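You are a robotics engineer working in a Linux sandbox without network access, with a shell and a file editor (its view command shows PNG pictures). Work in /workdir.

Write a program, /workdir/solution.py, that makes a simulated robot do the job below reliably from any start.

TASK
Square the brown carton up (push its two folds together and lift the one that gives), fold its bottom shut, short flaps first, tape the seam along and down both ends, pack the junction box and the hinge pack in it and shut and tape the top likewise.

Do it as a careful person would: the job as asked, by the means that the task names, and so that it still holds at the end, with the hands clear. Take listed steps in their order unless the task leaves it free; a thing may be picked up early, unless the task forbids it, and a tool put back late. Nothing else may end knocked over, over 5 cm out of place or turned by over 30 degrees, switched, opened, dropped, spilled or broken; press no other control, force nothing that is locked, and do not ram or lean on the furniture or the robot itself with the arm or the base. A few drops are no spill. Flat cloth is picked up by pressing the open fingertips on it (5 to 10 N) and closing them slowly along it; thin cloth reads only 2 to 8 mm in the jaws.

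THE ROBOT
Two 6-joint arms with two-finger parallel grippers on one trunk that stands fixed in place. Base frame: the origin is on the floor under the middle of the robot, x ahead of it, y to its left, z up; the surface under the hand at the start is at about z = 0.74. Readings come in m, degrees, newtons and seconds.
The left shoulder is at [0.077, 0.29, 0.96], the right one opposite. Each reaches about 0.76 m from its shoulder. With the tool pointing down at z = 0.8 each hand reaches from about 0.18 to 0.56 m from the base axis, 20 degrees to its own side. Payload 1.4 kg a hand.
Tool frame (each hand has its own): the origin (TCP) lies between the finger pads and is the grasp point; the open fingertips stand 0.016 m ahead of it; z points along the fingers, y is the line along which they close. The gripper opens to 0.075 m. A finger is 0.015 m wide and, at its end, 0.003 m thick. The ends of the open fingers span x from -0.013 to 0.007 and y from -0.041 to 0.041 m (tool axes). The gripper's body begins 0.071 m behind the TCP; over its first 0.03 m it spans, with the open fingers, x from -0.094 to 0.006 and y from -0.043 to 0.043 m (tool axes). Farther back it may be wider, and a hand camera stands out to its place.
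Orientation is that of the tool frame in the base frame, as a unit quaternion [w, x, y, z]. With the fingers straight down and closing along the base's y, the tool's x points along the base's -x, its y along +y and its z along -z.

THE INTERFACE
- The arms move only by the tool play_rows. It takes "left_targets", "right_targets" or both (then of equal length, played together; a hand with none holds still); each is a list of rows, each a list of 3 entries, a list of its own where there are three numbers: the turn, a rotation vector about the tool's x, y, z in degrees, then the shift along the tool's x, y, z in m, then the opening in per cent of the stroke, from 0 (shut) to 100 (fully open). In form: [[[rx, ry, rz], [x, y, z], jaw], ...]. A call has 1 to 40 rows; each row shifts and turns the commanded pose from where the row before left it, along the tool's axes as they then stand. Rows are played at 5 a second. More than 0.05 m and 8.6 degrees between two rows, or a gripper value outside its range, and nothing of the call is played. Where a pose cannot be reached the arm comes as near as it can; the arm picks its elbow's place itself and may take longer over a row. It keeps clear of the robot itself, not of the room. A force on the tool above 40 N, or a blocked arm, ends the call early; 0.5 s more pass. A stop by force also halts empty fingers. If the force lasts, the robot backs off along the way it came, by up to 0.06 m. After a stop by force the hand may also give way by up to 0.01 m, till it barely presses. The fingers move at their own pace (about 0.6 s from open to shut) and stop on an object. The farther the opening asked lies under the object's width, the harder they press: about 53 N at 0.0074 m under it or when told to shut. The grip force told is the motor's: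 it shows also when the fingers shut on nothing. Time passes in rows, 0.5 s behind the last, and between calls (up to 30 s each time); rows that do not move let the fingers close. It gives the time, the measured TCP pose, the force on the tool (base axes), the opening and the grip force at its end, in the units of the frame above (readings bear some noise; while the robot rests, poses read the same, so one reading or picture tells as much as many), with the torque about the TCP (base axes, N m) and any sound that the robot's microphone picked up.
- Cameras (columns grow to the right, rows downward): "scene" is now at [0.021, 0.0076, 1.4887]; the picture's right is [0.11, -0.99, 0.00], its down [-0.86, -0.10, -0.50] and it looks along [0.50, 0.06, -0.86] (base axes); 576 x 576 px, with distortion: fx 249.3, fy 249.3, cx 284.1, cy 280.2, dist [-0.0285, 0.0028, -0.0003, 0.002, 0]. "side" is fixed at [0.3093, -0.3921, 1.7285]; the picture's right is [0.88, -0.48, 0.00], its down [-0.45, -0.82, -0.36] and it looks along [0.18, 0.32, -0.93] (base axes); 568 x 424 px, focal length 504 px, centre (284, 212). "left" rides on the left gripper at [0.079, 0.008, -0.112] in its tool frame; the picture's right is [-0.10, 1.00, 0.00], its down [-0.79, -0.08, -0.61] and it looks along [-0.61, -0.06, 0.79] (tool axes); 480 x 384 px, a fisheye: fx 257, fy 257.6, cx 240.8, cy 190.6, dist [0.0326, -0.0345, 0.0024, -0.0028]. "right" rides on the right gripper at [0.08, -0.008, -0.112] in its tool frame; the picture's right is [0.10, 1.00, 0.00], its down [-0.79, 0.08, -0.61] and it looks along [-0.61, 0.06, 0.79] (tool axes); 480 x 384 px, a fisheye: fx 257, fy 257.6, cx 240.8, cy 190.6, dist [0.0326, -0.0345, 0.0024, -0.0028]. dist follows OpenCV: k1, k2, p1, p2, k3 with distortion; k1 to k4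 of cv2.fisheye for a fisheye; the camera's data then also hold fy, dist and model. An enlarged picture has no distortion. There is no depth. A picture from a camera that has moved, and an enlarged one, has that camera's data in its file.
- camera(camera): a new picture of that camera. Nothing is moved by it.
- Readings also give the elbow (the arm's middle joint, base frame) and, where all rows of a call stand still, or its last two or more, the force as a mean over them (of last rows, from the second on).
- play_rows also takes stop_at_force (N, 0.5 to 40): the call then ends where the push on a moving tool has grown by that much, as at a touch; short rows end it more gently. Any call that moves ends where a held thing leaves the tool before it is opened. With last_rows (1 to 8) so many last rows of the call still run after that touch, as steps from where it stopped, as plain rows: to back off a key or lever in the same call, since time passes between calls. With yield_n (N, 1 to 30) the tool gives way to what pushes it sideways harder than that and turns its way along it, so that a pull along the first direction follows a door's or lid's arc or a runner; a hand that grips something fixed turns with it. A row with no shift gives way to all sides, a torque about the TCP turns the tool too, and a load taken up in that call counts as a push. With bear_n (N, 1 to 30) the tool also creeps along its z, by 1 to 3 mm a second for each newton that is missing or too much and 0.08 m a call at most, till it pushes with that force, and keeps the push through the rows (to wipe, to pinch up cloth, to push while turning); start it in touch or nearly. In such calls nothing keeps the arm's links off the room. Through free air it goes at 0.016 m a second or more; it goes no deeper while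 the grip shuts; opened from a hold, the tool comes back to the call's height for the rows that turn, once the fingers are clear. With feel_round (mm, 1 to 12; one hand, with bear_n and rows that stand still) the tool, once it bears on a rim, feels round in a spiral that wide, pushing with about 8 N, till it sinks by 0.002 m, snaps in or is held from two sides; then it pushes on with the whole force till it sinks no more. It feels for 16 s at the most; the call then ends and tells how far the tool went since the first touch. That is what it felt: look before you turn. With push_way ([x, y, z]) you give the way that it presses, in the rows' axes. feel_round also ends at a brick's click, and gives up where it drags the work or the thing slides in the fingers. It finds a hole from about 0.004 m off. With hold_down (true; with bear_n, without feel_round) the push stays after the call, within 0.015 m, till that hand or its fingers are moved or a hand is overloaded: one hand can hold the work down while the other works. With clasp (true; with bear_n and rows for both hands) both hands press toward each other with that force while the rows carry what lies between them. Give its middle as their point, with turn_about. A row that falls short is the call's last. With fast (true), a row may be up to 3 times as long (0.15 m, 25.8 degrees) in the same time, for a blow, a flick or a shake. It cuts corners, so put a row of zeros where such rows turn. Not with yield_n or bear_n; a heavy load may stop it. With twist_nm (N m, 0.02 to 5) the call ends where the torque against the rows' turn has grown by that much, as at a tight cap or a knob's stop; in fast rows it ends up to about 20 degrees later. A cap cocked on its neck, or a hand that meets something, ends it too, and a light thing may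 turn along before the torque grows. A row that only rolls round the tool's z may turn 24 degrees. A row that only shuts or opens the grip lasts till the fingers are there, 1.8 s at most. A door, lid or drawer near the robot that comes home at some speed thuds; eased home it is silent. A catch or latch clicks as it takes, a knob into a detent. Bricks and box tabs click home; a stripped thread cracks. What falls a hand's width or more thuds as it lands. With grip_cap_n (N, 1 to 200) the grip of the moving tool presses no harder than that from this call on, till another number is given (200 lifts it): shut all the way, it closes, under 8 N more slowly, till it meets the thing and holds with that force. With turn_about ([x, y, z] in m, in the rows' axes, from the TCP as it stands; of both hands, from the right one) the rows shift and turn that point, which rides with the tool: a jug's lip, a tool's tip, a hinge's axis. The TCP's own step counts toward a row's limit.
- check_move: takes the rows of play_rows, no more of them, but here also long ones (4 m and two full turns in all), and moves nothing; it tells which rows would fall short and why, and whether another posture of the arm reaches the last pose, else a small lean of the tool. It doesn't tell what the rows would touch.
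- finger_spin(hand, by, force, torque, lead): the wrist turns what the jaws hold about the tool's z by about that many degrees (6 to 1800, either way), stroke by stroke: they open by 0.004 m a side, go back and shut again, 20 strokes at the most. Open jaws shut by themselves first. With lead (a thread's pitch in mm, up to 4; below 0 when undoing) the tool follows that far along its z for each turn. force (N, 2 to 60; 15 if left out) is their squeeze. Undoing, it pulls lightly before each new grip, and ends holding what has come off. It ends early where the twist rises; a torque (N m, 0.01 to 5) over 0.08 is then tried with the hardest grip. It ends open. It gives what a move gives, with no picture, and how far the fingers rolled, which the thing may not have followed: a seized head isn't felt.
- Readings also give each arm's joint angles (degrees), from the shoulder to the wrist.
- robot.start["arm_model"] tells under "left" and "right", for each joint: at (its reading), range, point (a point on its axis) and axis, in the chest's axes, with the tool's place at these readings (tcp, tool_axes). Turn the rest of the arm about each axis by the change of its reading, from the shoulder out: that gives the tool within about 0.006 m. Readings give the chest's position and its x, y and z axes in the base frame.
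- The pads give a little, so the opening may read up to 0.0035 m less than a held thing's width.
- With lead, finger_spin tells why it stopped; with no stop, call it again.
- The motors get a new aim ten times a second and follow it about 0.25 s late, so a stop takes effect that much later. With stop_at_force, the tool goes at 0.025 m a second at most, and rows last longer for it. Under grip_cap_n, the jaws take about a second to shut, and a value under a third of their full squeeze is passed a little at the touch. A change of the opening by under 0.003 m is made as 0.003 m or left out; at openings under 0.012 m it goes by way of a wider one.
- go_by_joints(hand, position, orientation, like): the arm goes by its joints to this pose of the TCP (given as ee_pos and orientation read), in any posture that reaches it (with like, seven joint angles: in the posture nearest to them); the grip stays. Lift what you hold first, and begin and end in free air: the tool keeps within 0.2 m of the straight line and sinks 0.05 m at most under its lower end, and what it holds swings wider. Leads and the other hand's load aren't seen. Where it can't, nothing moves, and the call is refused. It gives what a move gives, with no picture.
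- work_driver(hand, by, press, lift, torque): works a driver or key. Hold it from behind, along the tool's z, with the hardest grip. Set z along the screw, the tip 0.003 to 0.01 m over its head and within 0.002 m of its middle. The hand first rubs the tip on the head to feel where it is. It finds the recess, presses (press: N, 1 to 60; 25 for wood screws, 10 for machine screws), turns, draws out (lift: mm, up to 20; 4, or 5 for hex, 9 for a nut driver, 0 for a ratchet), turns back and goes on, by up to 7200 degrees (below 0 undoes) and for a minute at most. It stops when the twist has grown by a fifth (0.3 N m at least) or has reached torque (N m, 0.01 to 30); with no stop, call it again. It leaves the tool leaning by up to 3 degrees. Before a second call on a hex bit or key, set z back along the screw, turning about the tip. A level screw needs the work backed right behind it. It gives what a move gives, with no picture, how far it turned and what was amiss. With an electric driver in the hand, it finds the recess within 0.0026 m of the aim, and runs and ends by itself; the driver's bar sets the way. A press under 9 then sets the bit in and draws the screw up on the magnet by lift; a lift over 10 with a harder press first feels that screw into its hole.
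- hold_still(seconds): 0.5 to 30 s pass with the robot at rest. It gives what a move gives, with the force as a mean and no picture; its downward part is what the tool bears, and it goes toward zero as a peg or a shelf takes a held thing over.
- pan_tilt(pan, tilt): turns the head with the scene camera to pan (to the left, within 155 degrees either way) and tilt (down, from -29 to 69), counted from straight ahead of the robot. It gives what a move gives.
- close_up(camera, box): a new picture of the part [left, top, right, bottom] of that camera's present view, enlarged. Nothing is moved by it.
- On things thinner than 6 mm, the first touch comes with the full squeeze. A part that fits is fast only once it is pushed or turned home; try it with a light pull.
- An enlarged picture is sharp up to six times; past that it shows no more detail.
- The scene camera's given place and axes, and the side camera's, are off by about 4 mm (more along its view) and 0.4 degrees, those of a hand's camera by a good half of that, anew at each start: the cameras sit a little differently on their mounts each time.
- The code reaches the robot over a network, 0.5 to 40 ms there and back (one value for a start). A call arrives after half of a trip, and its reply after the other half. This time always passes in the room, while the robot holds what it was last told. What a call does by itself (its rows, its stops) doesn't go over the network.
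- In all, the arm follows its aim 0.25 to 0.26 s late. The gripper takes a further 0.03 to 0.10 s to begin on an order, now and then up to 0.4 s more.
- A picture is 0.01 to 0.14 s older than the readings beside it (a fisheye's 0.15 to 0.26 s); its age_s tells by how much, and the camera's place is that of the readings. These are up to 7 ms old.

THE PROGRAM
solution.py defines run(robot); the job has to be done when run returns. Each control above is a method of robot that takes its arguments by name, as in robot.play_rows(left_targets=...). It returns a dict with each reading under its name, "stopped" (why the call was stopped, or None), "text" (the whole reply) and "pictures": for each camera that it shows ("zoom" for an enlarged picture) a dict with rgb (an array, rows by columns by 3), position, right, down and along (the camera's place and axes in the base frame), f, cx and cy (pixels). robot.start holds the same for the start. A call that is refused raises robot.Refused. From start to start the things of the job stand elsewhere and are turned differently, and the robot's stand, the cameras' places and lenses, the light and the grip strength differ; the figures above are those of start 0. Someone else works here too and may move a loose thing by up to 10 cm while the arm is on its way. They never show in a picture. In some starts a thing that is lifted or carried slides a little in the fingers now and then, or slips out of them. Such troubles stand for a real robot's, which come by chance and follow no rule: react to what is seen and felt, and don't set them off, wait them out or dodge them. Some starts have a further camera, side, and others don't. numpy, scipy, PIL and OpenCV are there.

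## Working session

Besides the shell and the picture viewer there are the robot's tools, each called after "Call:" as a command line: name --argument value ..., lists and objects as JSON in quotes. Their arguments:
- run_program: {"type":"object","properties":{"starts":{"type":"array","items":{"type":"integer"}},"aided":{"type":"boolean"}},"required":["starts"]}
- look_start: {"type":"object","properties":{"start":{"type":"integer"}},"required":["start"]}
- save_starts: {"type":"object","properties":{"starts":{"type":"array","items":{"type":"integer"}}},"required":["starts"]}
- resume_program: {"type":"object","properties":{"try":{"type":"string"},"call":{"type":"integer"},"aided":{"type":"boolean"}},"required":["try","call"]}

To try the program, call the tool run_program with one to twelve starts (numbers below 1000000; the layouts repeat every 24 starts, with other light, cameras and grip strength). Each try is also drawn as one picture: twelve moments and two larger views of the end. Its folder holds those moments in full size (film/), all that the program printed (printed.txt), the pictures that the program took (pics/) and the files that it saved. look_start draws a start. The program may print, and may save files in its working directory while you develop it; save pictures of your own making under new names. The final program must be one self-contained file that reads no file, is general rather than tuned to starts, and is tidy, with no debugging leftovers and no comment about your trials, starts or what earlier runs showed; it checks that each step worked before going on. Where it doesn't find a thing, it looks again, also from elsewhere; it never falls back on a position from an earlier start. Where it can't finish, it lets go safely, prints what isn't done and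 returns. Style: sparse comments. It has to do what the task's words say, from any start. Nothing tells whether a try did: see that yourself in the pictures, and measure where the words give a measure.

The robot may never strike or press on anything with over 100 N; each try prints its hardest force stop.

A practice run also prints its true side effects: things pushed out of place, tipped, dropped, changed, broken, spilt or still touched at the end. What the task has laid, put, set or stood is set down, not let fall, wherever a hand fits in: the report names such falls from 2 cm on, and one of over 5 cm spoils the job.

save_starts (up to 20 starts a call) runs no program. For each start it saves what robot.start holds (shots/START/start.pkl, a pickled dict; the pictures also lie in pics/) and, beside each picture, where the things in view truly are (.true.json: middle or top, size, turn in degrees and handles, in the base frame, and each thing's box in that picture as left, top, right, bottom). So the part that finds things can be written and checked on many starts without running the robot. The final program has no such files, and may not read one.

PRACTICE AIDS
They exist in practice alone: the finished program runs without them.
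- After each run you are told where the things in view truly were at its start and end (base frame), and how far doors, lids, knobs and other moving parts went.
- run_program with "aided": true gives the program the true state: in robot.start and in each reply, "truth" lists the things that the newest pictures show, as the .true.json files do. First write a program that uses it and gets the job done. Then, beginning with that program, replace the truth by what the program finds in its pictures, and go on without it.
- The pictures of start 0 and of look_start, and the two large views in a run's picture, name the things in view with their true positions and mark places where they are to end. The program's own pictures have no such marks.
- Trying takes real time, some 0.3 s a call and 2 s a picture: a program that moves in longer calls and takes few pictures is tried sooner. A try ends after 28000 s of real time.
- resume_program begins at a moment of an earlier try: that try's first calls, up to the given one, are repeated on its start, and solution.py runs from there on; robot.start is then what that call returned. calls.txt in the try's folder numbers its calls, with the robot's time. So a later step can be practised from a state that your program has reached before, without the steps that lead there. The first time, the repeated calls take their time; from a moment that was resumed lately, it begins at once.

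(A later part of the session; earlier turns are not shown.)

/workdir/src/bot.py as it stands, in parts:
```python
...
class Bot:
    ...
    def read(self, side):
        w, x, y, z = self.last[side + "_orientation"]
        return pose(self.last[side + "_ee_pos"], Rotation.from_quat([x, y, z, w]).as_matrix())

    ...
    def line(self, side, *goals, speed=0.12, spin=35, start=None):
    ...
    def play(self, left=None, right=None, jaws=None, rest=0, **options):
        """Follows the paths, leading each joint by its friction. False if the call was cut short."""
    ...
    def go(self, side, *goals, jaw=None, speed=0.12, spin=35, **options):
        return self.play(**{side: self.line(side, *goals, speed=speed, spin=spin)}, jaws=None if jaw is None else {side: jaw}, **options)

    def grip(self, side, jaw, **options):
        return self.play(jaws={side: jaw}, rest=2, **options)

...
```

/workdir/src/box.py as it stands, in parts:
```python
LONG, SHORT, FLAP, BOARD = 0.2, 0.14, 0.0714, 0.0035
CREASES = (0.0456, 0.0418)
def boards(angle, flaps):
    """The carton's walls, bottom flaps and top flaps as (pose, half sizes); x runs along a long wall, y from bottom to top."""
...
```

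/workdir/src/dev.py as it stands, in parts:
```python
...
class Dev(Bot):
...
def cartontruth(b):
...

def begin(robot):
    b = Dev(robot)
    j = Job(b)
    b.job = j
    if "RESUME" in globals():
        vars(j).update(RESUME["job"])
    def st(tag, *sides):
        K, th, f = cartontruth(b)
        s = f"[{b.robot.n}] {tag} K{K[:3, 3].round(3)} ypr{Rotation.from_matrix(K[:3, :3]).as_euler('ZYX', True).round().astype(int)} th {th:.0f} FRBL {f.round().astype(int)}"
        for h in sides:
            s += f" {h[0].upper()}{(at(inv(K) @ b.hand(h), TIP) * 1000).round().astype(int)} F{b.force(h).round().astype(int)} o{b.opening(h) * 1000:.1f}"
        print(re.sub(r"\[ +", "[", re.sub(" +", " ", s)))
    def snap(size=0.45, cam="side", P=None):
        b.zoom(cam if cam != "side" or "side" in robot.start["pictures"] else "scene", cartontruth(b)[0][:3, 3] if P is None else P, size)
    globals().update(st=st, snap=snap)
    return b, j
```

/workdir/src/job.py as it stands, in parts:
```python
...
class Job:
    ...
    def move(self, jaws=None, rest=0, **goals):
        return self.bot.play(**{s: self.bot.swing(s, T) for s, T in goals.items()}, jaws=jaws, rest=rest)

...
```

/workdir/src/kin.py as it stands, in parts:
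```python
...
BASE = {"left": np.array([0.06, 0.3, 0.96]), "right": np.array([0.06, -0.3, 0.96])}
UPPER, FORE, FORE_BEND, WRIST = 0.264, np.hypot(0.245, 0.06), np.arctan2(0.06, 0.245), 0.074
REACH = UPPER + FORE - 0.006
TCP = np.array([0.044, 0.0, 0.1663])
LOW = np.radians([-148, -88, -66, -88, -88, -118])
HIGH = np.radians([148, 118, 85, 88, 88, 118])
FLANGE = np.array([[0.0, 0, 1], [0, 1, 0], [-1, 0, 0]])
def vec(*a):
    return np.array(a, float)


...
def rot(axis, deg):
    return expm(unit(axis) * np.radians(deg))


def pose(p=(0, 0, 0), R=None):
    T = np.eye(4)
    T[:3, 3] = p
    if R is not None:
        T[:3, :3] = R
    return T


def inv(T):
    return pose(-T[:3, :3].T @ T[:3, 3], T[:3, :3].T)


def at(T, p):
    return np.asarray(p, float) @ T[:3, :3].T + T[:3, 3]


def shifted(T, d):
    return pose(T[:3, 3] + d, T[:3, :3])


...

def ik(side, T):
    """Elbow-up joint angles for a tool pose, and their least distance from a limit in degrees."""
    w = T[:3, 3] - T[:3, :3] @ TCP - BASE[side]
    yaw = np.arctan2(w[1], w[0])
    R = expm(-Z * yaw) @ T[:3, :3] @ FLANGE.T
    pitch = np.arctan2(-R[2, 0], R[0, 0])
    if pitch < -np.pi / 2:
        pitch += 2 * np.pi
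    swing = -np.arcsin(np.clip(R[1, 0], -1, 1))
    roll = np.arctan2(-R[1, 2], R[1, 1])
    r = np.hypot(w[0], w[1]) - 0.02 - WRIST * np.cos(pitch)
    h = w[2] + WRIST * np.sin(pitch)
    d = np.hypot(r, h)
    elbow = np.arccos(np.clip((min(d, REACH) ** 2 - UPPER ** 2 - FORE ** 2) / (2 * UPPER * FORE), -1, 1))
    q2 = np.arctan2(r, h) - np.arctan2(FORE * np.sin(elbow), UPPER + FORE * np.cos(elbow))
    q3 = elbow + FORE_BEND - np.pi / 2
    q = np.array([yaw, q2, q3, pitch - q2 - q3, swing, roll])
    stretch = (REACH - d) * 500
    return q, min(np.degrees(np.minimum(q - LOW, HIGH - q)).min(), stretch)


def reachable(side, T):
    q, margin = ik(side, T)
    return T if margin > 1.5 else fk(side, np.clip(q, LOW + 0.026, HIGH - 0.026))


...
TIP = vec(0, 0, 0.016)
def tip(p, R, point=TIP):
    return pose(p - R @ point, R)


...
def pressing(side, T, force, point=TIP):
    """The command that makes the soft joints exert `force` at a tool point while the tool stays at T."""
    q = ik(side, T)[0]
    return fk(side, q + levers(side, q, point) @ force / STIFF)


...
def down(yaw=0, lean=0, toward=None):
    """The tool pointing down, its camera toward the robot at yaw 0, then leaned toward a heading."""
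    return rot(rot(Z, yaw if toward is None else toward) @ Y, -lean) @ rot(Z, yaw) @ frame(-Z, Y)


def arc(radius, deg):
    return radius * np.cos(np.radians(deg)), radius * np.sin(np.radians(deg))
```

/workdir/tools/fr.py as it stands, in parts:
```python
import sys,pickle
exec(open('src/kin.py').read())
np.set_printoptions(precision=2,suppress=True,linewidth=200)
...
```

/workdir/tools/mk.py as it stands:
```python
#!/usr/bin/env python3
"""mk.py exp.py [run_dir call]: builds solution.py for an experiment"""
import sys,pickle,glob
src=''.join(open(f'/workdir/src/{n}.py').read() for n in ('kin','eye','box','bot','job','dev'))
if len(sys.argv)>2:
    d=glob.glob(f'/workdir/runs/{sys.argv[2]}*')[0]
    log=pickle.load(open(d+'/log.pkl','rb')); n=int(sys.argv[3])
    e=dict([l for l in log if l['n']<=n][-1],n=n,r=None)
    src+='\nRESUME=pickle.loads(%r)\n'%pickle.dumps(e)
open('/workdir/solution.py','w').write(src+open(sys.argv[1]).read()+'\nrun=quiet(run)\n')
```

View /workdir/v/a.png

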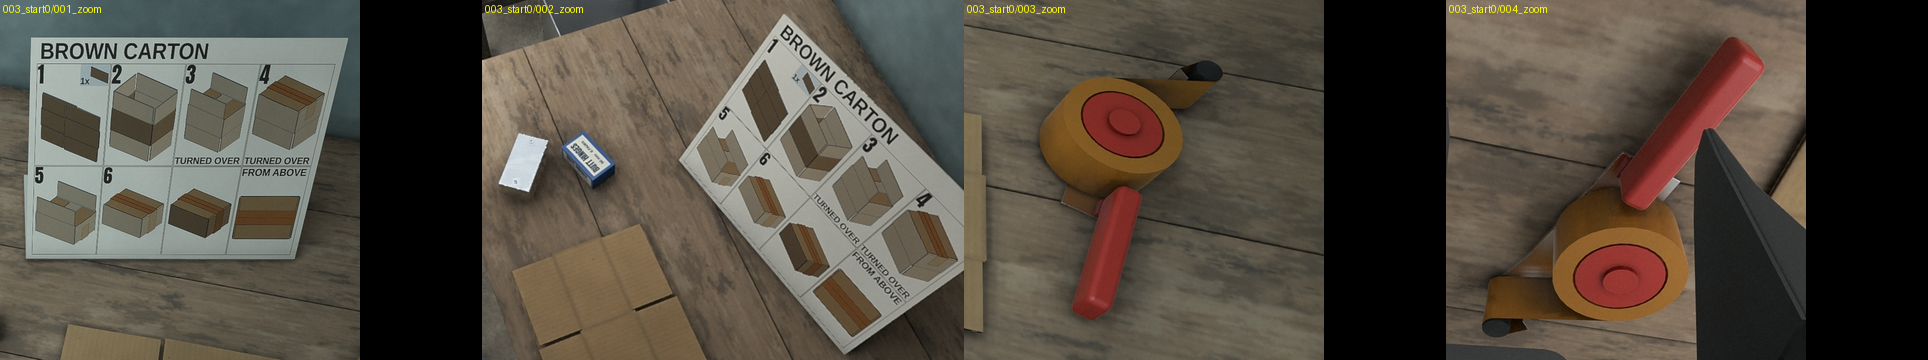

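```bash
cd /workdir; for e in e8 e9 e10 e11 e14; do echo "=== $e"; cat exp/$e.py | cut -c1-240; done; for r in 018_start10 019 020 021 022 023; do d=$(ls -d runs/$r*); echo == $d; tail -22 $d/solution.py | md5sum; (cat $d/out.txt 2>/dev/null || cat $d/printed.txt) | grep -E "walls" | cut -c1-60 | tr '\n' ';' | sed 's/  */ /g' | cut -c1-700; echo; done
```

```text
=== e8

def run(robot):
    b=Dev(robot)
    rng=np.random.default_rng(1)
    def to(qs,rest=0):
        b.play(**{s:b.swing(s,fk(s,qs[s])) for s in SIDES},rest=rest)
    for s in SIDES:
        T=pose([0.35,BASE[s][1],1.0],down(0,20))
        x,y,z,w=Rotation.from_matrix(T[:3,:3]).as_quat()
        b.last=b.robot.go_by_joints(hand=s,position=T[:3,3].tolist(),orientation=[w,x,y,z]); b.cmd[s]=T; b.after()
    for r,z,lean,yaw in ((0.3,0.95,15,0),(0.45,0.92,25,0),(0.55,0.95,55,0),(0.36,0.88,10,70),(0.5,1.1,70,0)):
        q0={s:ik(s,pose([r,BASE[s][1],z],down(yaw,lean,0)))[0] for s in SIDES}
        to(q0)
        for k in range(3):
            d=rng.choice([-1,1],6)*np.radians([3,3,3,3,3,3])
            to({s:q0[s]+d for s in SIDES}); to({s:q0[s]-d for s in SIDES})
        for f in (-0.8,-0.6,-0.4,-0.2,0,0.2,0.4):
            to({s:q0[s]+d*f for s in SIDES})
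        b.play(left=[b.cmd["left"]],right=[b.cmd["right"]],rest=15)
=== e9

def run(robot):
    b=Dev(robot)
    C,yaw=flat(b)
    R0=down(yaw+90,15,yaw+180)
    P=lambda u,v,h,R: tip(at(C,[u,v,h]),R)
    b.play(left=b.swing("left",pose([0.3,0.3,0.95],down(0))),right=b.swing("right",P(0.26,0,0.08,R0)),jaws={"left":0,"right":0})
    b.go("right",P(0.26,0,0,R0),P(0.165,0,0,R0),P(0.18,0,0.06,R0),speed=0.06); b.carton()
    C,yaw=flat(b)
    RL=down(yaw-15,55,yaw+75); RR=down(yaw+90,40,yaw+180)
    b.play(left=b.swing("left",P(0.115,-0.14,0.05,RL)),right=b.swing("right",P(0.09,0,0.05,RR))); b.show("above","left","right")
    b.play(left=b.line("left",P(0.115,-0.14,-0.012,RL),speed=0.06),right=b.line("right",P(0.09,0,0,RR),speed=0.06),rest=2); b.show("table","left","right")
    z0=at(inv(C)@b.read("left"),TIP)[2]; print("z0",z0)
    b.go("right",pressing("right",b.read("right"),-Z*20),rest=2)
    b.go("left",P(0.115,-0.14,z0-0.002,RL),P(0.115,-0.095,z0-0.002,RL),speed=0.04,rest=2); b.show("touch","left","right"); b.carton()
    b.zoom("left",at(b.read("left"),TIP),0.12)
    for v,h in ((-0.09,0.02),(-0.085,0.04),(-0.08,0.06),(-0.07,0.08),(-0.05,0.09),(-0.03,0.09),(-0.01,0.08)):
        b.go("left",P(0.115,v,z0+h,RL),speed=0.04,rest=3); b.show(f"{v} {h}","left"); b.carton()
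    b.zoom("left",at(b.read("left"),TIP),0.2)
    b.go("left",P(0.115,-0.15,0.06,RL),rest=3); b.carton()
    b.play(left=[b.cmd["left"]],rest=30); b.carton()
    b.zoom("scene",at(C,[0.07,0,0]),0.5)
=== e10

def run(robot):
    b=Dev(robot)
    C,yaw=flat(b); U,V=C[:3,0],C[:3,1]
    RL=down(-30,45,-50); RR=down(yaw+180,28,yaw+90)
    P=lambda u,v,h,R: tip(at(C,[u,v,h]),R)
    u=0.15
    b.play(left=b.swing("left",P(0.07,0.0,0.06,RL)),right=b.swing("right",P(u,-0.14,0.06,RR)),jaws={"left":0,"right":0})
    b.play(left=b.line("left",P(0.07,0.0,0,RL),speed=0.06),right=b.line("right",P(u,-0.14,-0.015,RR),speed=0.06),rest=2); b.show("table","left","right")
    z0=at(inv(C)@b.read("right"),TIP)[2]; print("z0",z0)
    b.go("left",pressing("left",b.read("left"),-Z*20-V*4),rest=2)
    b.go("right",P(u,-0.14,z0+0.007,RR),P(u,-0.097,z0+0.007,RR),speed=0.04,rest=2); b.show("touch","left","right"); b.carton()
    p0=at(inv(C)@b.read("right"),TIP)
    for a,Ft,Fr in ((5,2,6),(10,3,7),(15,4,7),(20,5,7),(30,5,7),(40,5,6),(50,5,5),(60,5,4),(70,5,3),(80,5,2),(90,5,1)):
        c,s=arc(1,a)
        T=P(u,p0[1]+0.0714*(1-c),p0[2]+0.0714*s,RR)
        b.go("right",pressing("right",T,Ft*(s*V+c*Z)+Fr*(c*V-s*Z)),speed=0.05,rest=3); b.show(f"a{a}","right"); b.carton()
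    b.zoom("right",at(b.read("right"),TIP),0.2)
    b.go("right",P(u,-0.15,0.06,RR),rest=3); b.carton()
    b.play(right=[b.cmd["right"]],rest=30); b.carton()
    b.zoom("scene",at(C,[0.07,0,0]),0.5)
=== e11

def run(robot):
    b=Dev(robot)
    C,yaw=flat(b); U,V=C[:3,0],C[:3,1]
    P=lambda u,v,h,R: tip(at(C,[u,v,h]),R)
    RL=down(yaw+90,40,yaw); RR=down(yaw+180,35,yaw+90)
    A=b.read("left")
    b.go("right",P(0.135,-0.135,0.025,RR),P(0.135,-0.065,0.022,RR),P(0.135,-0.065,0.004,RR),speed=0.04,rest=2); b.show("in","right"); b.carton()
    B=b.read("right"); print(at(inv(C)@B,TIP))
    b.go("right",pressing("right",B,-Z*16+V*2),rest=2,speed=0.05);b.show("pin","right"); b.carton()
    b.zoom("right",at(b.read("right"),TIP),0.15)
    b.go("left",A,shifted(A,Z*0.06))
    b.play(left=b.swing("left",P(-0.125,-0.025,0.05,RL)))
    b.go("left",P(-0.125,-0.025,0,RL),P(-0.085,-0.025,0.0,RL),speed=0.04,rest=2); b.show("touch","left","right"); b.carton()
    p0=at(inv(C)@b.read("left"),TIP); print(p0)
    for a,Ft,Fr in ((3,1,5),(6,1,5),(10,1,5),(15,2,5),(20,2,5),(30,2,5),(40,2,5),(50,2,4),(60,2,4)):
        c,s=arc(1,a)
        T=P(p0[0]+0.2*(1-c),p0[1],p0[2]+0.2*s,RL)
        F=Ft*(s*U+c*Z)+Fr*(c*U-s*Z)
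        b.go("left",pressing("left",T,F),speed=0.05,rest=3); b.show(f"a{a}","left","right"); b.carton()
    b.zoom("right",at(b.read("right"),TIP),0.3)
    b.zoom("scene",at(C,[0.07,0,0]),0.5)
    b.go("left",P(-0.14,-0.025,0.15,RL),rest=3); b.carton()
    b.zoom("scene",at(C,[0.07,0,0]),0.5)
=== e14

def run(robot):
    b=Dev(robot)
    park={"left":pose([0.2,0.47,1.0],down(50,10)),"right":pose([0.17,-0.5,1.0],down(-60,10))}
    b.play(left=b.swing("left",park["left"]),right=b.swing("right",park["right"]))
    b.head([0.48,-0.12,0.74])
    for y in (0.15,-0.15,-0.45): b.zoom("scene",[0.52,y,0.74],0.55)
    rng=np.random.default_rng(1)
    for i in range(24):
        P={}
        for s,sg in (("left",1),("right",-1)):
            while True:
                p=vec(rng.uniform(0.33,0.5),-0.05+sg*rng.uniform(0.15,0.3),rng.uniform(0.88,1.0))
                h=-sg*rng.uniform(0,100); lean=rng.uniform(0,55)
                T=pose(p,down(-sg*20+rng.uniform(-90,90),lean,h))
                if ik(s,T)[1]>5 and (T[:3,:3]@vec(-0.61,0,0.79))[2]<-0.3: break
            P[s]=b.swing(s,T)
        b.play(**P,rest=1)
        for s in SIDES: robot.camera(camera=s)["pictures"][s]["rgb"]
== runs/018_start10
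f00947d1ab56112e847a52882ca0707c  -

== runs/019_start10
ff5f0f35f7a3e3d8a589d724582650a2  -
 walls 2 ? 178 | bot LRFB 0 0 0 0 | top 0 ? 0 0 | [0.446; walls 2 ? 178 | bot LRFB 0 0 0 0 | top 0 ? 0 0 | [0.452; walls 2 ? 178 | bot LRFB 0 0 0 -2 | top 0 ? 0 0 | [0.45; walls 2 ? 178 | bot LRFB 0 0 0 -1 | top 0 ? 0 0 | [0.45; walls 2 ? 178 | bot LRFB 0 0 0 -1 | top 0 ? 0 0 | [0.45; walls 2 ? 178 | bot LRFB 0 0 0 -1 | top 0 ? 0 0 | [0.45; walls 2 ? 178 | bot LRFB 0 (0) 0 -1 | top 0 ? 0 0 | [0.; walls 2 ? 178 | bot LRFB 0 (0) 0 -1 | top 0 ? 0 0 | [0.;

== runs/020_start10
ed3ac82be042585bebfcaab42c0273cc  -
 walls 2 ? 178 | bot LRFB 0 0 0 0 | top 0 ? 0 0 | [0.446; walls 2 ? 178 | bot LRFB 0 (0) 0 0 | top 0 ? 0 0 | [0.4; walls 2 ? 178 | bot LRFB 0 (0) 0 -4 | top 0 ? 0 0 | [0.; walls 2 ? 178 | bot LRFB 0 (0) 0 -6 | top 0 ? 0 0 | [0.; walls 2 ? 178 | bot LRFB 0 (0) 0 -8 | top -1 ? 1 -1 | [; walls 2 ? 178 | bot LRFB 0 (0) 0 -9 | top -1 ? 2 -1 | [; walls 2 ? 178 | bot LRFB 0 0 0 0 | top -1 ? 1 -1 | [0.4; walls 2 ? 178 | bot LRFB 0 0 0 0 | top -1 ? 1 -1 | [0.4;

== runs/021_start10
a8e6d66257ce8a11b84dff1b0fed7747  -
 walls 2 ? 178 | bot LRFB 0 0 0 0 | top 0 ? 0 0 | [0.437; walls 2 ? 178 | bot LRFB 0 0 0 0 | top 0 ? 0 0 | [0.437; walls 2 ? 178 | bot LRFB 0 0 0 0 | top 0 ? 0 0 | [0.437; walls 2 ? 178 | bot LRFB 0 0 0 0 | top 0 ? 0 0 | [0.437; walls 2 ? 178 | bot LRFB 0 0 0 0 | top 0 ? 0 0 | [0.437; walls 2 ? 178 | bot LRFB 0 0 0 0 | top 0 ? 0 0 | [0.437; walls 2 ? 178 | bot LRFB 0 0 0 0 | top 0 ? 0 0 | [0.437; walls 2 ? 178 | bot LRFB 0 0 0 0 | top 0 ? 0 0 | [0.437; walls 2 ? 178 | bot LRFB 0 0 0 0 | top 0 ? 0 0 | [0.437; walls 2 ? 178 | bot LRFB 0 0 0 0 | top 0 ? 0 0 | [0.437; walls 2 ? 178 | bot LRFB 0 0 0 0 | top 0 ? 0 0 | [0.437;

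== runs/022_start10
9ffc42f8838c3ee65865f8d2cbe58d2b  -
 walls 2 ? 178 | bot LRFB 0 0 0 0 | top 0 ? 0 0 | [0.447; walls 2 ? 178 | bot LRFB 0 0 0 -3 | top 0 ? 0 0 | [0.44; walls 2 ? 178 | bot LRFB 0 0 0 -8 | top 0 ? 0 0 | [0.44; walls 2 ? 178 | bot LRFB 0 0 0 -13 | top 0 ? 0 0 | [0.4; walls 2 ? 178 | bot LRFB 0 0 0 -17 | top 0 ? 0 0 | [0.4; walls 2 ? 178 | bot LRFB 0 0 0 -26 | top 0 ? 0 0 | [0.4; walls 2 ? 178 | bot LRFB 0 0 0 -33 | top 0 ? 0 0 | [0.4; walls 2 ? 178 | bot LRFB 0 0 0 -38 | top 0 ? 0 0 | [0.4; walls 2 ? 178 | bot LRFB 0 0 0 -44 | top 0 ? 0 0 | [0.4; walls 2 ? 178 | bot LRFB 0 0 0 -62 | top 0 ? 0 0 | [0.4; walls 2 ? 178 | bot LRFB 0 0 0 -63 | top 0 ? 0 0 | [0.4; walls 2 ? 178 | bot LRFB 0 0 0 -63 | top 0 ? 0 0 | [0.4; walls 2 ? 178 |

== runs/023_start10
7bdc6c723c8a92386792fcfaa54d5b22  -
 walls 2 ? 178 | bot LRFB 0 0 0 -30 | top 0 ? 0 0 | [0.4; walls 2 2 178 | bot LRFB 0 0 0 -30 | top 0 ? 0 0 | [0.4; walls 2 2 178 | bot LRFB 0 1 0 -30 | top 0 ? 0 0 | [0.4; walls 2 2 178 | bot LRFB 0 6 0 -30 | top 0 ? 0 0 | [0.4; walls 2 2 178 | bot LRFB 1 7 0 -30 | top 0 ? 0 0 | [0.4; walls 2 2 178 | bot LRFB 1 7 -1 -30 | top 0 ? 0 0 | [0.; walls 2 2 178 | bot LRFB 1 7 -1 -30 | top 0 ? 0 0 | [0.; walls 2 2 178 | bot LRFB 1 8 -1 -30 | top 0 ? 0 0 | [0.; walls 2 2 178 | bot LRFB 0 1 0 -32 | top 0 ? 0 0 | [0.4; walls 2 2 178 | bot LRFB 0 1 0 -32 | top 0 ? 0 0 | [0.4; walls 2 2 178 | bot LRFB 0 1 0 -32 | top 0 ? 0 0 | [0.4; walls 2 2 178 | bot LRFB 0 1 0 -32 | top 0 ? 0 0 | [0.4;
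```

```bash
cd /workdir; for r in 005 006 007 008 009 010 011 012 013 014 015 016 017; do d=$(ls -d runs/$r*); echo == $d; (cat $d/out.txt 2>/dev/null || cat $d/printed.txt) | grep -E "walls" | sed 's/|.*//; s/  */ /g; s/walls//' | tr '\n' ';' | cut -c1-400; echo; done; cat exp/e7.py | cut -c1-220
```

```text
== runs/005_start0

== runs/006_start2

== runs/007_start0
  2 2 178 ;  2 2 178 ;  2 2 178 ;  2 2 178 ;  2 2 178 ;  2 2 178 ;  2 2 178 ;  2 2 178 ;  2 2 178 ;  2 2 178 ;  2 2 178 ;  2 2 178 ;  2 2 178 ;

== runs/008_start0
  2 2 178 ;  2 2 178 ;  2 2 178 ;  2 2 178 ;  2 2 178 ;  2 2 178 ;  2 2 178 ;  2 2 178 ;  2 2 178 ;

== runs/009_start0
  2 2 178 ;  2 2 178 ;  2 2 178 ;  2 2 178 ;  2 2 178 ;  2 2 178 ;  2 2 178 ;

== runs/010_start0
  2 2 178 ;  2 2 178 ;  2 2 178 ;  2 2 178 ;  2 2 178 ;  2 2 178 ;  2 2 178 ;  2 2 178 ;

== runs/011_start0
  2 2 178 ;  2 2 178 ;  2 2 178 ;  2 2 178 ;  2 2 178 ;  2 2 178 ;  2 2 178 ;  2 2 178 ;

== runs/012_start19
  2 2 178 ;  2 2 177 ;  3 3 176 ;  4 4 176 ;  2 2 178 ;

== runs/013_start19
  2 2 178 ;  2 2 178 ;  2 2 178 ;  2 2 178 ;  2 2 178 ;  2 2 178 ;  2 2 178 ;  2 2 178 ;  2 2 178 ;

== runs/014_start19
  2 2 178 ;  2 2 178 ;  2 2 178 ;  2 2 178 ;  2 2 178 ;  2 2 178 ;  2 2 178 ;  2 2 178 ;  2 2 178 ;  2 2 178 ;  2 2 178 ;  2 2 177 ;  2 2 177 ;  2 2 178 ;  2 2 178 ;  2 2 178 ;  2 2 178 ;  2 2 178 ;  2 2 178 ;  2 2 178 ;  2 2 178 ;  2 2 178 ;  2 2 178 ;  2 2 178 ;  2 2 177 ;  2 2 177 ;  2 2 177 ;  3 3 176 ;

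== runs/015_start10
  2 ? 178 ;  2 ? 178 ;  2 ? 178 ;  2 ? 178 ;  2 ? 178 ;  2 ? 178 ;  2 ? 178 ;  2 ? 178 ;

== runs/016_start10
  2 ? 178 ;  2 ? 178 ;  2 ? 178 ;  2 ? 178 ;  2 ? 178 ;  2 ? 178 ;  2 ? 178 ;  2 ? 178 ;

== runs/017_start10
  2 ? 178 ;  2 ? 178 ;  2 ? 178 ;  2 ? 178 ;  2 ? 178 ;  2 ? 178 ;  2 ? 178 ;  2 ? 178 ;


def run(robot):
    b=Dev(robot)
    C,yaw=flat(b); U,V=C[:3,0],C[:3,1]
    RL=down(-30,45,-40); RR=down(yaw+180,28,yaw+90)
    L=lambda u,v,h,R=RL: tip(at(C,[u,v,h]),R)
    Rr=lambda u,v,h,R=RR: tip(at(C,[u,v,h]),R)
    b.play(left=b.swing("left",L(0.07,0.03,0.06)),right=b.swing("right",Rr(0.125,-0.14,0.06)),jaws={"left":0,"right":0}); b.show("above","left","right")
    b.play(left=b.line("left",L(0.07,0.03,0),speed=0.06),right=b.line("right",Rr(0.125,-0.14,-0.015),speed=0.06),rest=2); b.show("table","left","right")
    z0=at(inv(C)@b.read("right"),TIP)[2]; print("z0",z0)
    b.go("left",pressing("left",b.read("left"),-Z*16),rest=2)
    b.go("right",Rr(0.125,-0.14,z0+0.007),Rr(0.125,-0.097,z0+0.007),speed=0.04,rest=2); b.show("touch","left","right"); b.carton()
    b.zoom("right",at(b.read("right"),TIP),0.12)
    for a in (10,20,30,45,60):
        r=0.048
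        b.go("right",Rr(0.125,-0.0456-r*np.cos(np.radians(a)),z0+0.007+r*np.sin(np.radians(a))),speed=0.04,rest=3); b.show(f"a{a}","right"); b.carton()
    b.zoom("right",at(b.read("right"),TIP),0.2)
    b.go("right",Rr(0.125,-0.15,0.06),rest=3); b.carton()
    b.play(right=[b.cmd["right"]],rest=30); b.carton()
    b.zoom("scene",at(C,[0.07,0,0]),0.5)
```

View /workdir/v/lay0.png

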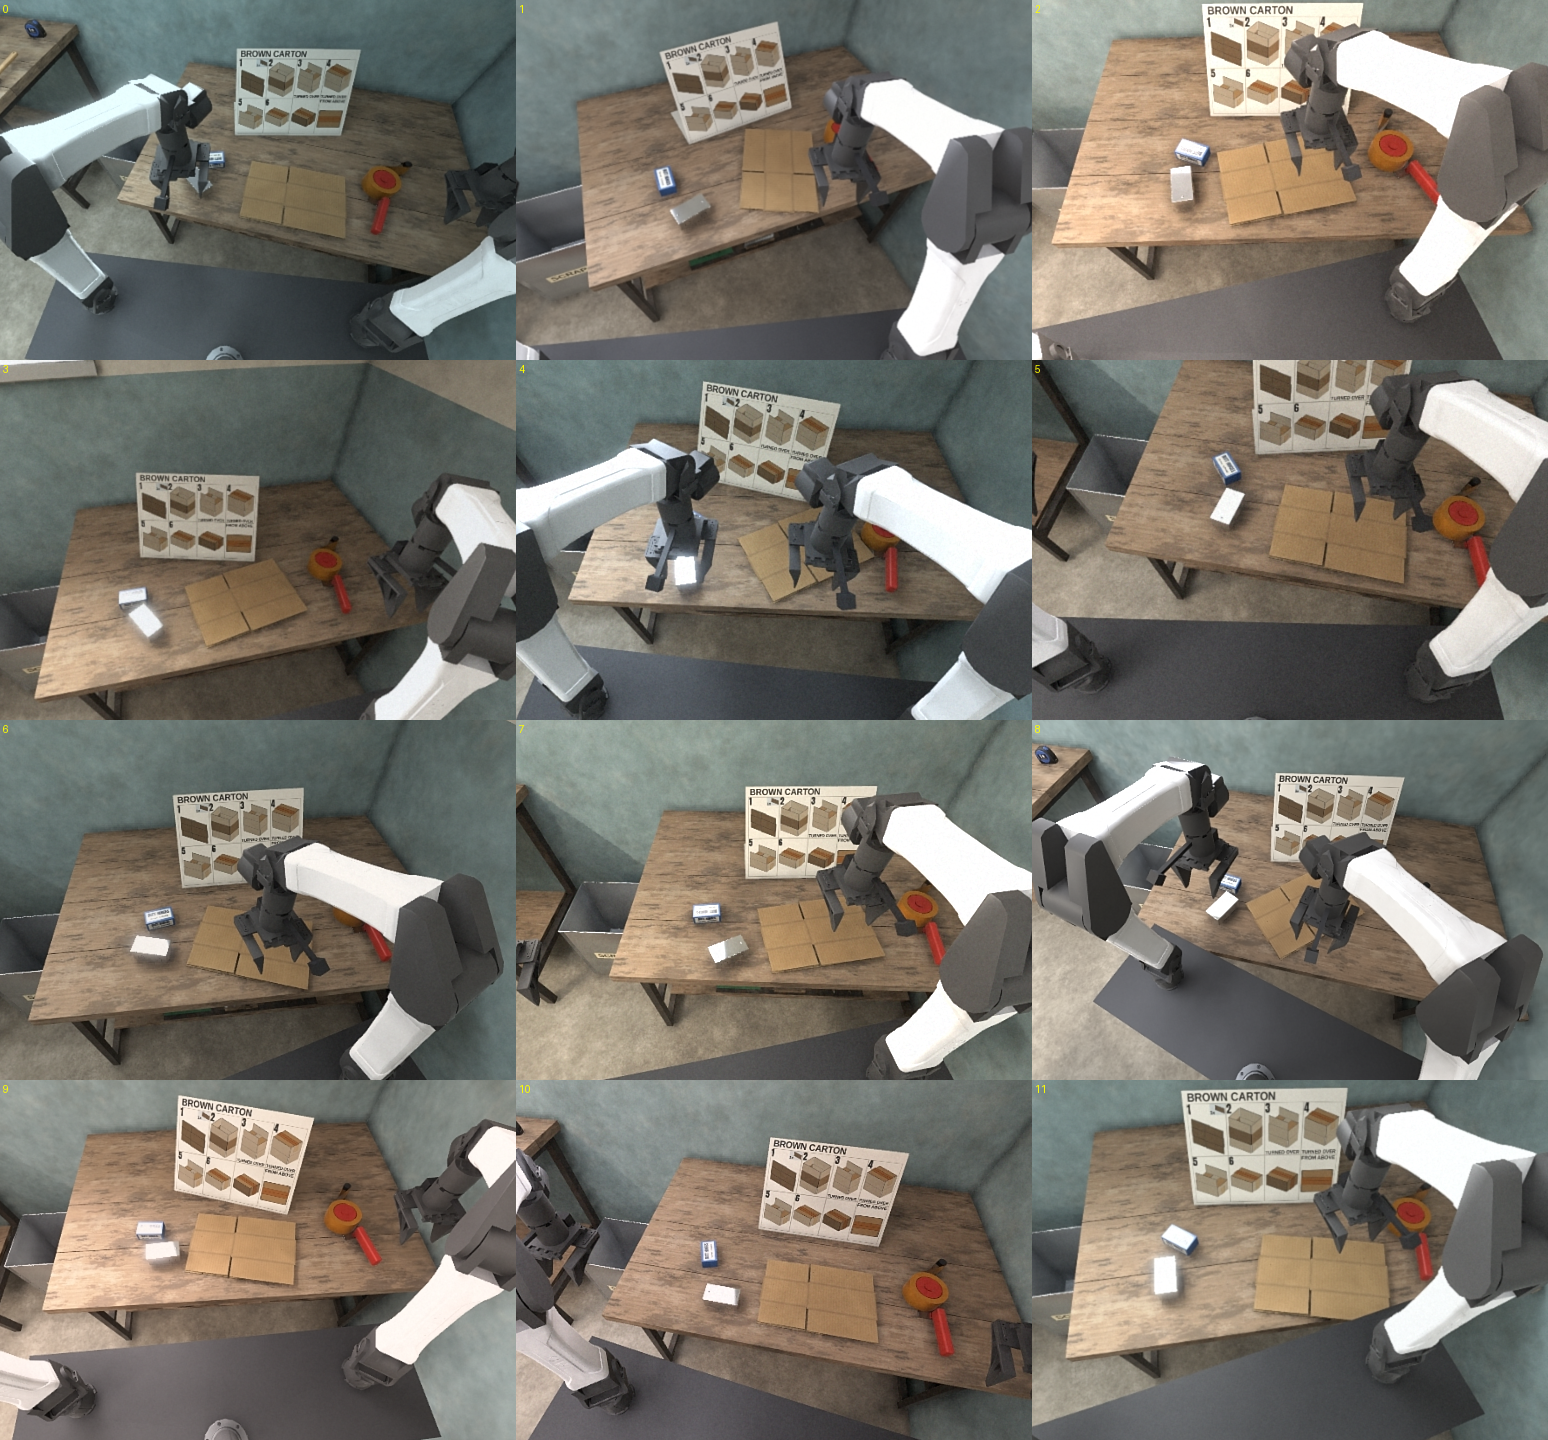

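View /workdir/v/lay1.png

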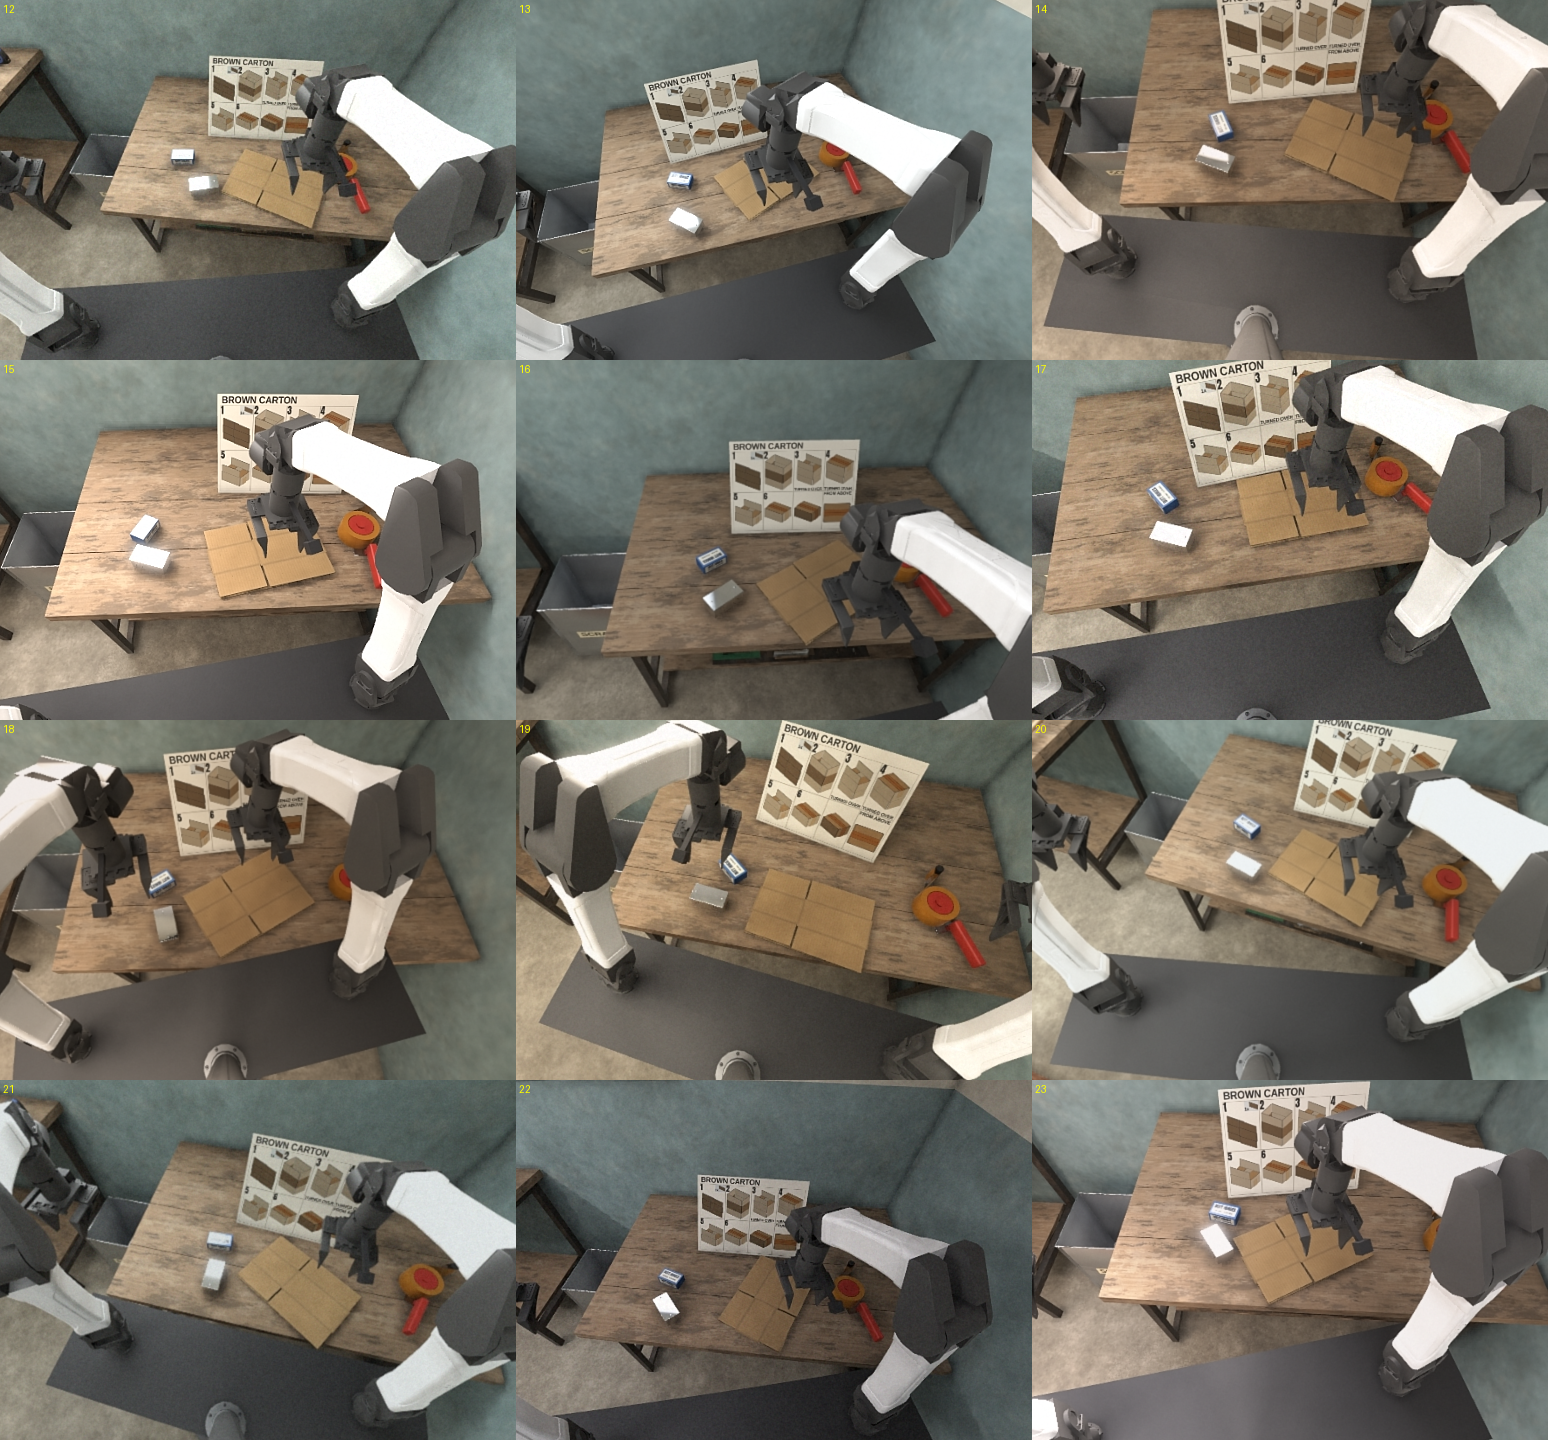

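```bash
cd /workdir; python3 - <<'E'
import re
s=open('src/kin.py').read()
a=s.index('def ik(side, T):'); b=s.index('def reachable')
s=s[:a]+'''def ik(side, T):
    """Elbow-up joint angles for tool poses, and their least distance from a limit in degrees."""
    w = T[..., :3, 3] - T[..., :3, :3] @ TCP - BASE[side]
    yaw = np.arctan2(w[..., 1], w[..., 0])
    R, c, s = T[..., :3, :3] @ FLANGE.T, np.cos(yaw)[..., None], np.sin(yaw)[..., None]
    ahead, aside = c * R[..., 0, :] + s * R[..., 1, :], c * R[..., 1, :] - s * R[..., 0, :]
    pitch = (np.arctan2(-R[..., 2, 0], ahead[..., 0]) + np.pi / 2) % (2 * np.pi) - np.pi / 2
    swing = -np.arcsin(np.clip(aside[..., 0], -1, 1))
    roll = np.arctan2(-aside[..., 2], aside[..., 1])
    r = np.hypot(w[..., 0], w[..., 1]) - 0.02 - WRIST * np.cos(pitch)
    h = w[..., 2] + WRIST * np.sin(pitch)
    d = np.hypot(r, h)
    elbow = np.arccos(np.clip((np.minimum(d, REACH) ** 2 - UPPER ** 2 - FORE ** 2) / (2 * UPPER * FORE), -1, 1))
    q2 = np.arctan2(r, h) - np.arctan2(FORE * np.sin(elbow), UPPER + FORE * np.cos(elbow))
    q3 = elbow + FORE_BEND - np.pi / 2
    q = np.stack([yaw, q2, q3, pitch - q2 - q3, swing, roll], -1)
    off_trunk = np.maximum(BASE[side][0] + (r + 0.02) * np.cos(yaw) - 0.2, h - 0.02)
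    return q, np.minimum(np.degrees(np.minimum(q - LOW, HIGH - q)).min(-1), np.minimum(REACH - d, off_trunk) * 500)


'''+s[s.index('STIFF ='):]
s=s.replace('''def at(T, p):
    return np.asarray(p, float) @ T[:3, :3].T + T[:3, 3]
''','''def at(T, p):
    return np.asarray(p, float) @ T[:3, :3].T + T[:3, 3]


def heading(v):
    return np.degrees(np.arctan2(v[1], v[0]))
''')
open('src/kin.py','w').write(s)
E
cat > src/plan.py <<'E'
ATTITUDES = np.array([down(yaw, lean, toward) for lean in range(0, 95, 10)
                      for toward in np.linspace(-180, 180, 1 + round(30 * np.sin(np.radians(lean))), endpoint=False)
                      for yaw in range(-180, 180, 15)])


def hull(opening):
    """Points on the hand in tool axes, and the room that each should have."""
    points = []
    for s in (-1, 1):
        for d in (0.012, 0.027, 0.042, 0.058, 0.074):
            points += [(x, s * (opening / 2 + 0.003 + 0.31 * d), 0.016 - d) for x in np.linspace(0.006, -0.004 - 1.23 * d, 2 + int(d / 0.018))]
        points += [(x, s * y, z) for x in (-0.094, -0.06, -0.027, 0.006) for y in (0.015, 0.043) for z in (-0.073, -0.097)]
        points += [(x, s * 0.018, z) for x in (0.035, 0.068, 0.1) for z in (-0.107, -0.137)]
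    points += [(x - 0.044, y, z) for x, y in zip(*arc(0.034, np.arange(0, 360, 60))) for z in (-0.13, -0.165, -0.195)]
    points = np.array(points)
    return points, np.minimum(0.22 * np.hypot(points[:, 0], points[:, 2] - 0.016), 0.02)


def distance(points, solids):
    least = np.full(points.shape[:-1], np.inf)
    for P, half in solids:
        d = abs(at(inv(P), points)) - half
        least = np.minimum(least, np.linalg.norm(np.maximum(d, 0), axis=-1) + np.minimum(d.max(-1), 0))
    return least


def room(T, solids, opening=0.0):
    """The hand's clearance at poses T; 1 is ample, 0 is a touch."""
    points, need = hull(opening)
    return (distance(points @ np.swapaxes(T[..., :3, :3], -1, -2) + T[..., None, :3, 3], solids) / need).min(-1)


def ease(side, T, solids, opening=0.0):
    score = ik(side, T)[1] / 18
    fine = score > 0
    score[fine] = np.minimum(score[fine], room(T[fine], solids, opening))
    return score


def tips(p, R, point=TIP):
    T = np.tile(np.eye(4), (len(R), 1, 1))
    T[:, :3, :3], T[:, :3, 3] = R, p - R @ point
    return T


def attitude(side, stations, opening=0.0, like=None, among=ATTITUDES):
    """The one attitude of the tool that best serves all (tip place, solids) stations."""
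    score = np.full(len(among), 1.0)
    for p, _ in stations:
        score = np.minimum(score, ik(side, tips(p, among))[1] / 18)
    for p, solids in stations:
        fine = score > min(0.3, score.max() - 0.01)
        score[fine] = np.minimum(score[fine], room(tips(p, among[fine]), solids, opening))
        score[~fine] -= 9
    best = np.argmax(score + (0 if like is None else 0.1 * np.einsum("nij,ij->n", among, like)))
    return among[best], score[best]


E
cat > src/work.py <<'E'
ORIGIN = np.zeros(3)


class Work(Job):
    def around(self, *carton):
        solids = [(pose((0.5, 0, self.z - 0.1)), vec(1, 1, 0.1))]
        if carton:
            K, angle, flaps = carton
            solids += [(K @ P, half) for P, half in boards(angle, flaps)]
        return solids

    def flat(self):
        K, angle, flaps = self.see()
        yaw = heading(K[:3, 0])
        return pose((*K[:2, 3], self.z), rot(Z, yaw)), yaw, angle, flaps

    def raise_flap(self):
        bot = self.bot
        C, yaw, *_ = self.flat()
        V = C[:3, 1]
        hold = lambda h: tip(at(C, (0.115, 0.02, h)), down(-30, 45, -50))
        hook = lambda v, h: tip(at(C, (0.165, v, h)), down(yaw + 180, 33, yaw + 90))
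        self.move(left=hold(0.06), right=hook(-0.13, 0.05), jaws=dict(left=0, right=0))
        bot.play(left=bot.line("left", hold(0.009), speed=0.06), right=bot.line("right", hook(-0.13, 0.004), speed=0.06), rest=2)
        bot.go("left", pressing("left", hold(0.009), -Z * 18), rest=1)
        bot.go("right", hook(-0.112, 0.003), speed=0.03, rest=1); st("touch", "left", "right")
        for group in ((0,), range(2, 11, 2), range(13, 32, 3), range(35, 56, 5)):
            path = []
            for a in group:
                c, s = arc(1, a)
                force = min(a, 40) / 6 * (s * V + c * Z) + np.interp(a, (30, 75), (7, 3)) * (c * V - s * Z) - Z
                path.append(pressing("right", hook(-0.116 + FLAP * (1 - c), 0.001 + (FLAP - 0.005) * s), force))
            bot.go("right", *path, speed=0.04, rest=1); st(f"a{a}", "left", "right")
        bot.go("right", hook(-0.095, 0.045), hook(-0.13, 0.04), speed=0.05, rest=2)
        bot.go("left", hold(0.012), hold(0.06)); st("free")

    def square(self):
        bot = self.bot
        C, yaw, _, flaps = self.flat()
        U, u = C[:3, 0], 0.17
        c, s = arc(0.055, -flaps[2])
        v, h = -CREASES[0] - c, 0.0102 + s
        pinch = lambda u, v, h, lean=45: pose(at(C, (u, v, h)), down(yaw + 180, lean, yaw + 90))
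        stop = lambda u, h, a=0: tip(at(C, (u, -0.02, h)), down(yaw + 80, np.interp(a, (30, 100), (32, 55)), np.interp(a, (30, 100), (-45, -75))))
        bot.play(left=bot.swing("left", stop(-0.085, 0.05)), right=bot.line("right", pinch(u, v - 0.04, h + 0.03)), jaws=dict(right=55))
        bot.play(left=bot.line("left", stop(-0.085, 0.005), speed=0.05), right=bot.line("right", pinch(u, v - 0.012, h), pinch(u, v, h + 0.003), speed=0.05), rest=1); st("around", "left", "right")
        bot.play(right=bot.line("right", pinch(u, -0.085, 0.048), speed=0.03), jaws=dict(right=0), rest=2, grip_cap_n=200); st("pinch", "left", "right")

        def opened(a, push=20):
            c, s = arc(SHORT, a)
            return pressing("right", pinch(u - SHORT + c, -0.085, 0.046 + s, np.interp(a, (0, 45), (45, 55))), (c * Z - s * U) * push + Z, ORIGIN)

        for a in (15, 30, 45, 60, 75, 90, 100, 110, 118):
            bot.play(left=bot.line("left", stop(np.interp(a, (45, 90), (-0.088, -0.085)), 0.005, a)), right=bot.line("right", opened(a), speed=0.05), rest=1); st(f"lift{a}", "left", "right")
        snap()
        bot.play(left=bot.line("left", stop(-0.15, 0.02, a), speed=0.05), right=bot.line("right", opened(95, 0), speed=0.05), rest=1); st("relax", "right")
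        bot.go("right", shifted(bot.cmd["right"], -Z * 0.008), rest=1); st("down", "right")
        bot.grip("right", 60); st("open", "right")
        bot.go("right", bot.cmd["right"] @ pose(-Z * 0.06), rest=2); st("off", "right")
        snap()


E
python3 - <<'E'
s=open('/workdir/tools/mk.py').read()
s=s.replace("('kin','eye','box','bot','job','dev')","('kin','eye','box','plan','bot','job','work','dev')")
open('/workdir/tools/mk.py','w').write(s)
s=open('/workdir/src/dev.py').read()
s=s.replace("j = Job(b)","j = Aided(b)").replace("def begin(robot):","class Aided(Work):\n    def see(self):\n        return cartontruth(self.bot)\n\n\ndef begin(robot):")
open('/workdir/src/dev.py','w').write(s)
E
cat > exp/e19.py <<'E'

def run(robot):
    b,j=begin(robot)
    t=b.truth["junction box"]; p=vec(*t["centre"]); R=down(t["yaw"],10)
    j.move(left=pose(p+Z*0.08,R)); b.go("left",pose(p,R),speed=0.06); b.grip("left",0,grip_cap_n=15)
    q=vec(0.40,0.35,p[2]); b.go("left",pose(p+Z*0.03,R),pose(q+Z*0.03,R),pose(q,R)); b.grip("left",100); b.go("left",pose(q+Z*0.1,R))
    j.raise_flap(); j.square()
    b.play(right=[b.cmd["right"]],rest=35); st("wait")
E
python3 tools/mk.py exp/e19.py 030 22
```

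```text
(no output)
```

Call:
resume_program --try "030_start10" --call 22 --aided true

```text
start 10: the program ran to its end; ended at 97 s after 36 calls; force stops 1, the hardest at 43 N; side effects: none; picture: runs/034_start10/film.png
truly, at the start (base frame, m): brown carton middle [0.485, -0.015, 0.75], turned -84.0 degrees; junction box middle [0.399, 0.188, 0.769], turned -84.0 degrees; brown carton inside top [0.446, -0.019, 0.822], turned -84.0 degrees; hinge pack middle [0.544, 0.283, 0.765], turned 23.0 degrees; brown carton right bottom flap middle [0.425, -0.192, 0.753], turned to -0.0 degrees (shut 90.0, open 0.0); red tape gun middle [0.555, -0.399, 0.777], turned 6.0 degrees; brown carton back bottom flap middle [0.418, -0.162, 0.759], turned to 0.0 degrees (shut 90.0, open 0.0); brown carton back wall middle [0.499, -0.154, 0.759], turned to 178.0 degrees (shut 90.0, open 0.0)
truly, at the end (base frame, m): brown carton middle [0.481, -0.017, 0.75], turned -81.0 degrees; junction box middle [0.392, 0.347, 0.769], turned -85.0 degrees; brown carton inside top [0.442, -0.024, 0.822], turned -81.0 degrees; hinge pack middle [0.544, 0.283, 0.765], turned 23.0 degrees; brown carton left wall middle [0.476, 0.012, 0.756], turned to 2.0 degrees (shut 90.0, open 0.0); brown carton left bottom flap middle [0.4, 0.0, 0.757], turned to -0.0 degrees (shut 90.0, open 0.0); brown carton front bottom flap middle [0.401, -0.03, 0.75], turned to 0.0 degrees (shut 90.0, open 0.0); brown carton left top flap middle [0.552, 0.025, 0.757], turned to -0.2 degrees (shut 90.0, open 0.0); brown carton front top flap middle [0.561, -0.004, 0.75], turned to 0.5 degrees (shut 90.0, open 0.0); brown carton back bottom flap middle [0.423, -0.168, 0.761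], turned to -2.6 degrees (shut 90.0, open 0.0); brown carton right bottom flap middle [0.432, -0.197, 0.753], turned to 0.0 degrees (shut 90.0, open 0.0); brown carton back wall middle [0.503, -0.155, 0.759], turned to 178.0 degrees (shut 90.0, open 0.0); brown carton back top flap middle [0.584, -0.142, 0.759], turned to 0.0 degrees (shut 90.0, open 0.0); leaflet middle [0.829, -0.04, 0.881], turned -84.0 degrees
truly, parts that move: brown carton right bottom flap turns from 90 (shut) to 0 (open) degrees: -0 at the start, -0 to -0 on the way, 0 at the end; brown carton back bottom flap turns from 90 (shut) to 0 (open) degrees: 0 at the start, -8.6 to 0 on the way, -2.6 at the end; brown carton back wall turns from 90 (shut) to 0 (open) degrees: 178 at the start, 178 to 178 on the way, 178 at the end; brown carton left bottom flap turns from 90 (shut) to 0 (open) degrees: 0 at the start, 0 to 0 on the way, -0 at the end; brown carton right wall turns from 90 (shut) to 0 (open) degrees: 2 at the start, 2 to 2 on the way, 2 at the end; brown carton left wall turns from 90 (shut) to 0 (open) degrees: 2 at the start, 2 to 2 on the way, 2 at the end; brown carton front bottom flap turns from 90 (shut) to 0 (open) degrees: 0 at the start, 0 to 0 on the way, 0 at the end; brown carton right top flap turns from 90 (shut) to 0 (open) degrees: -0 at the start, -0 to 0.4 on the way, 0.4 at the end
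```

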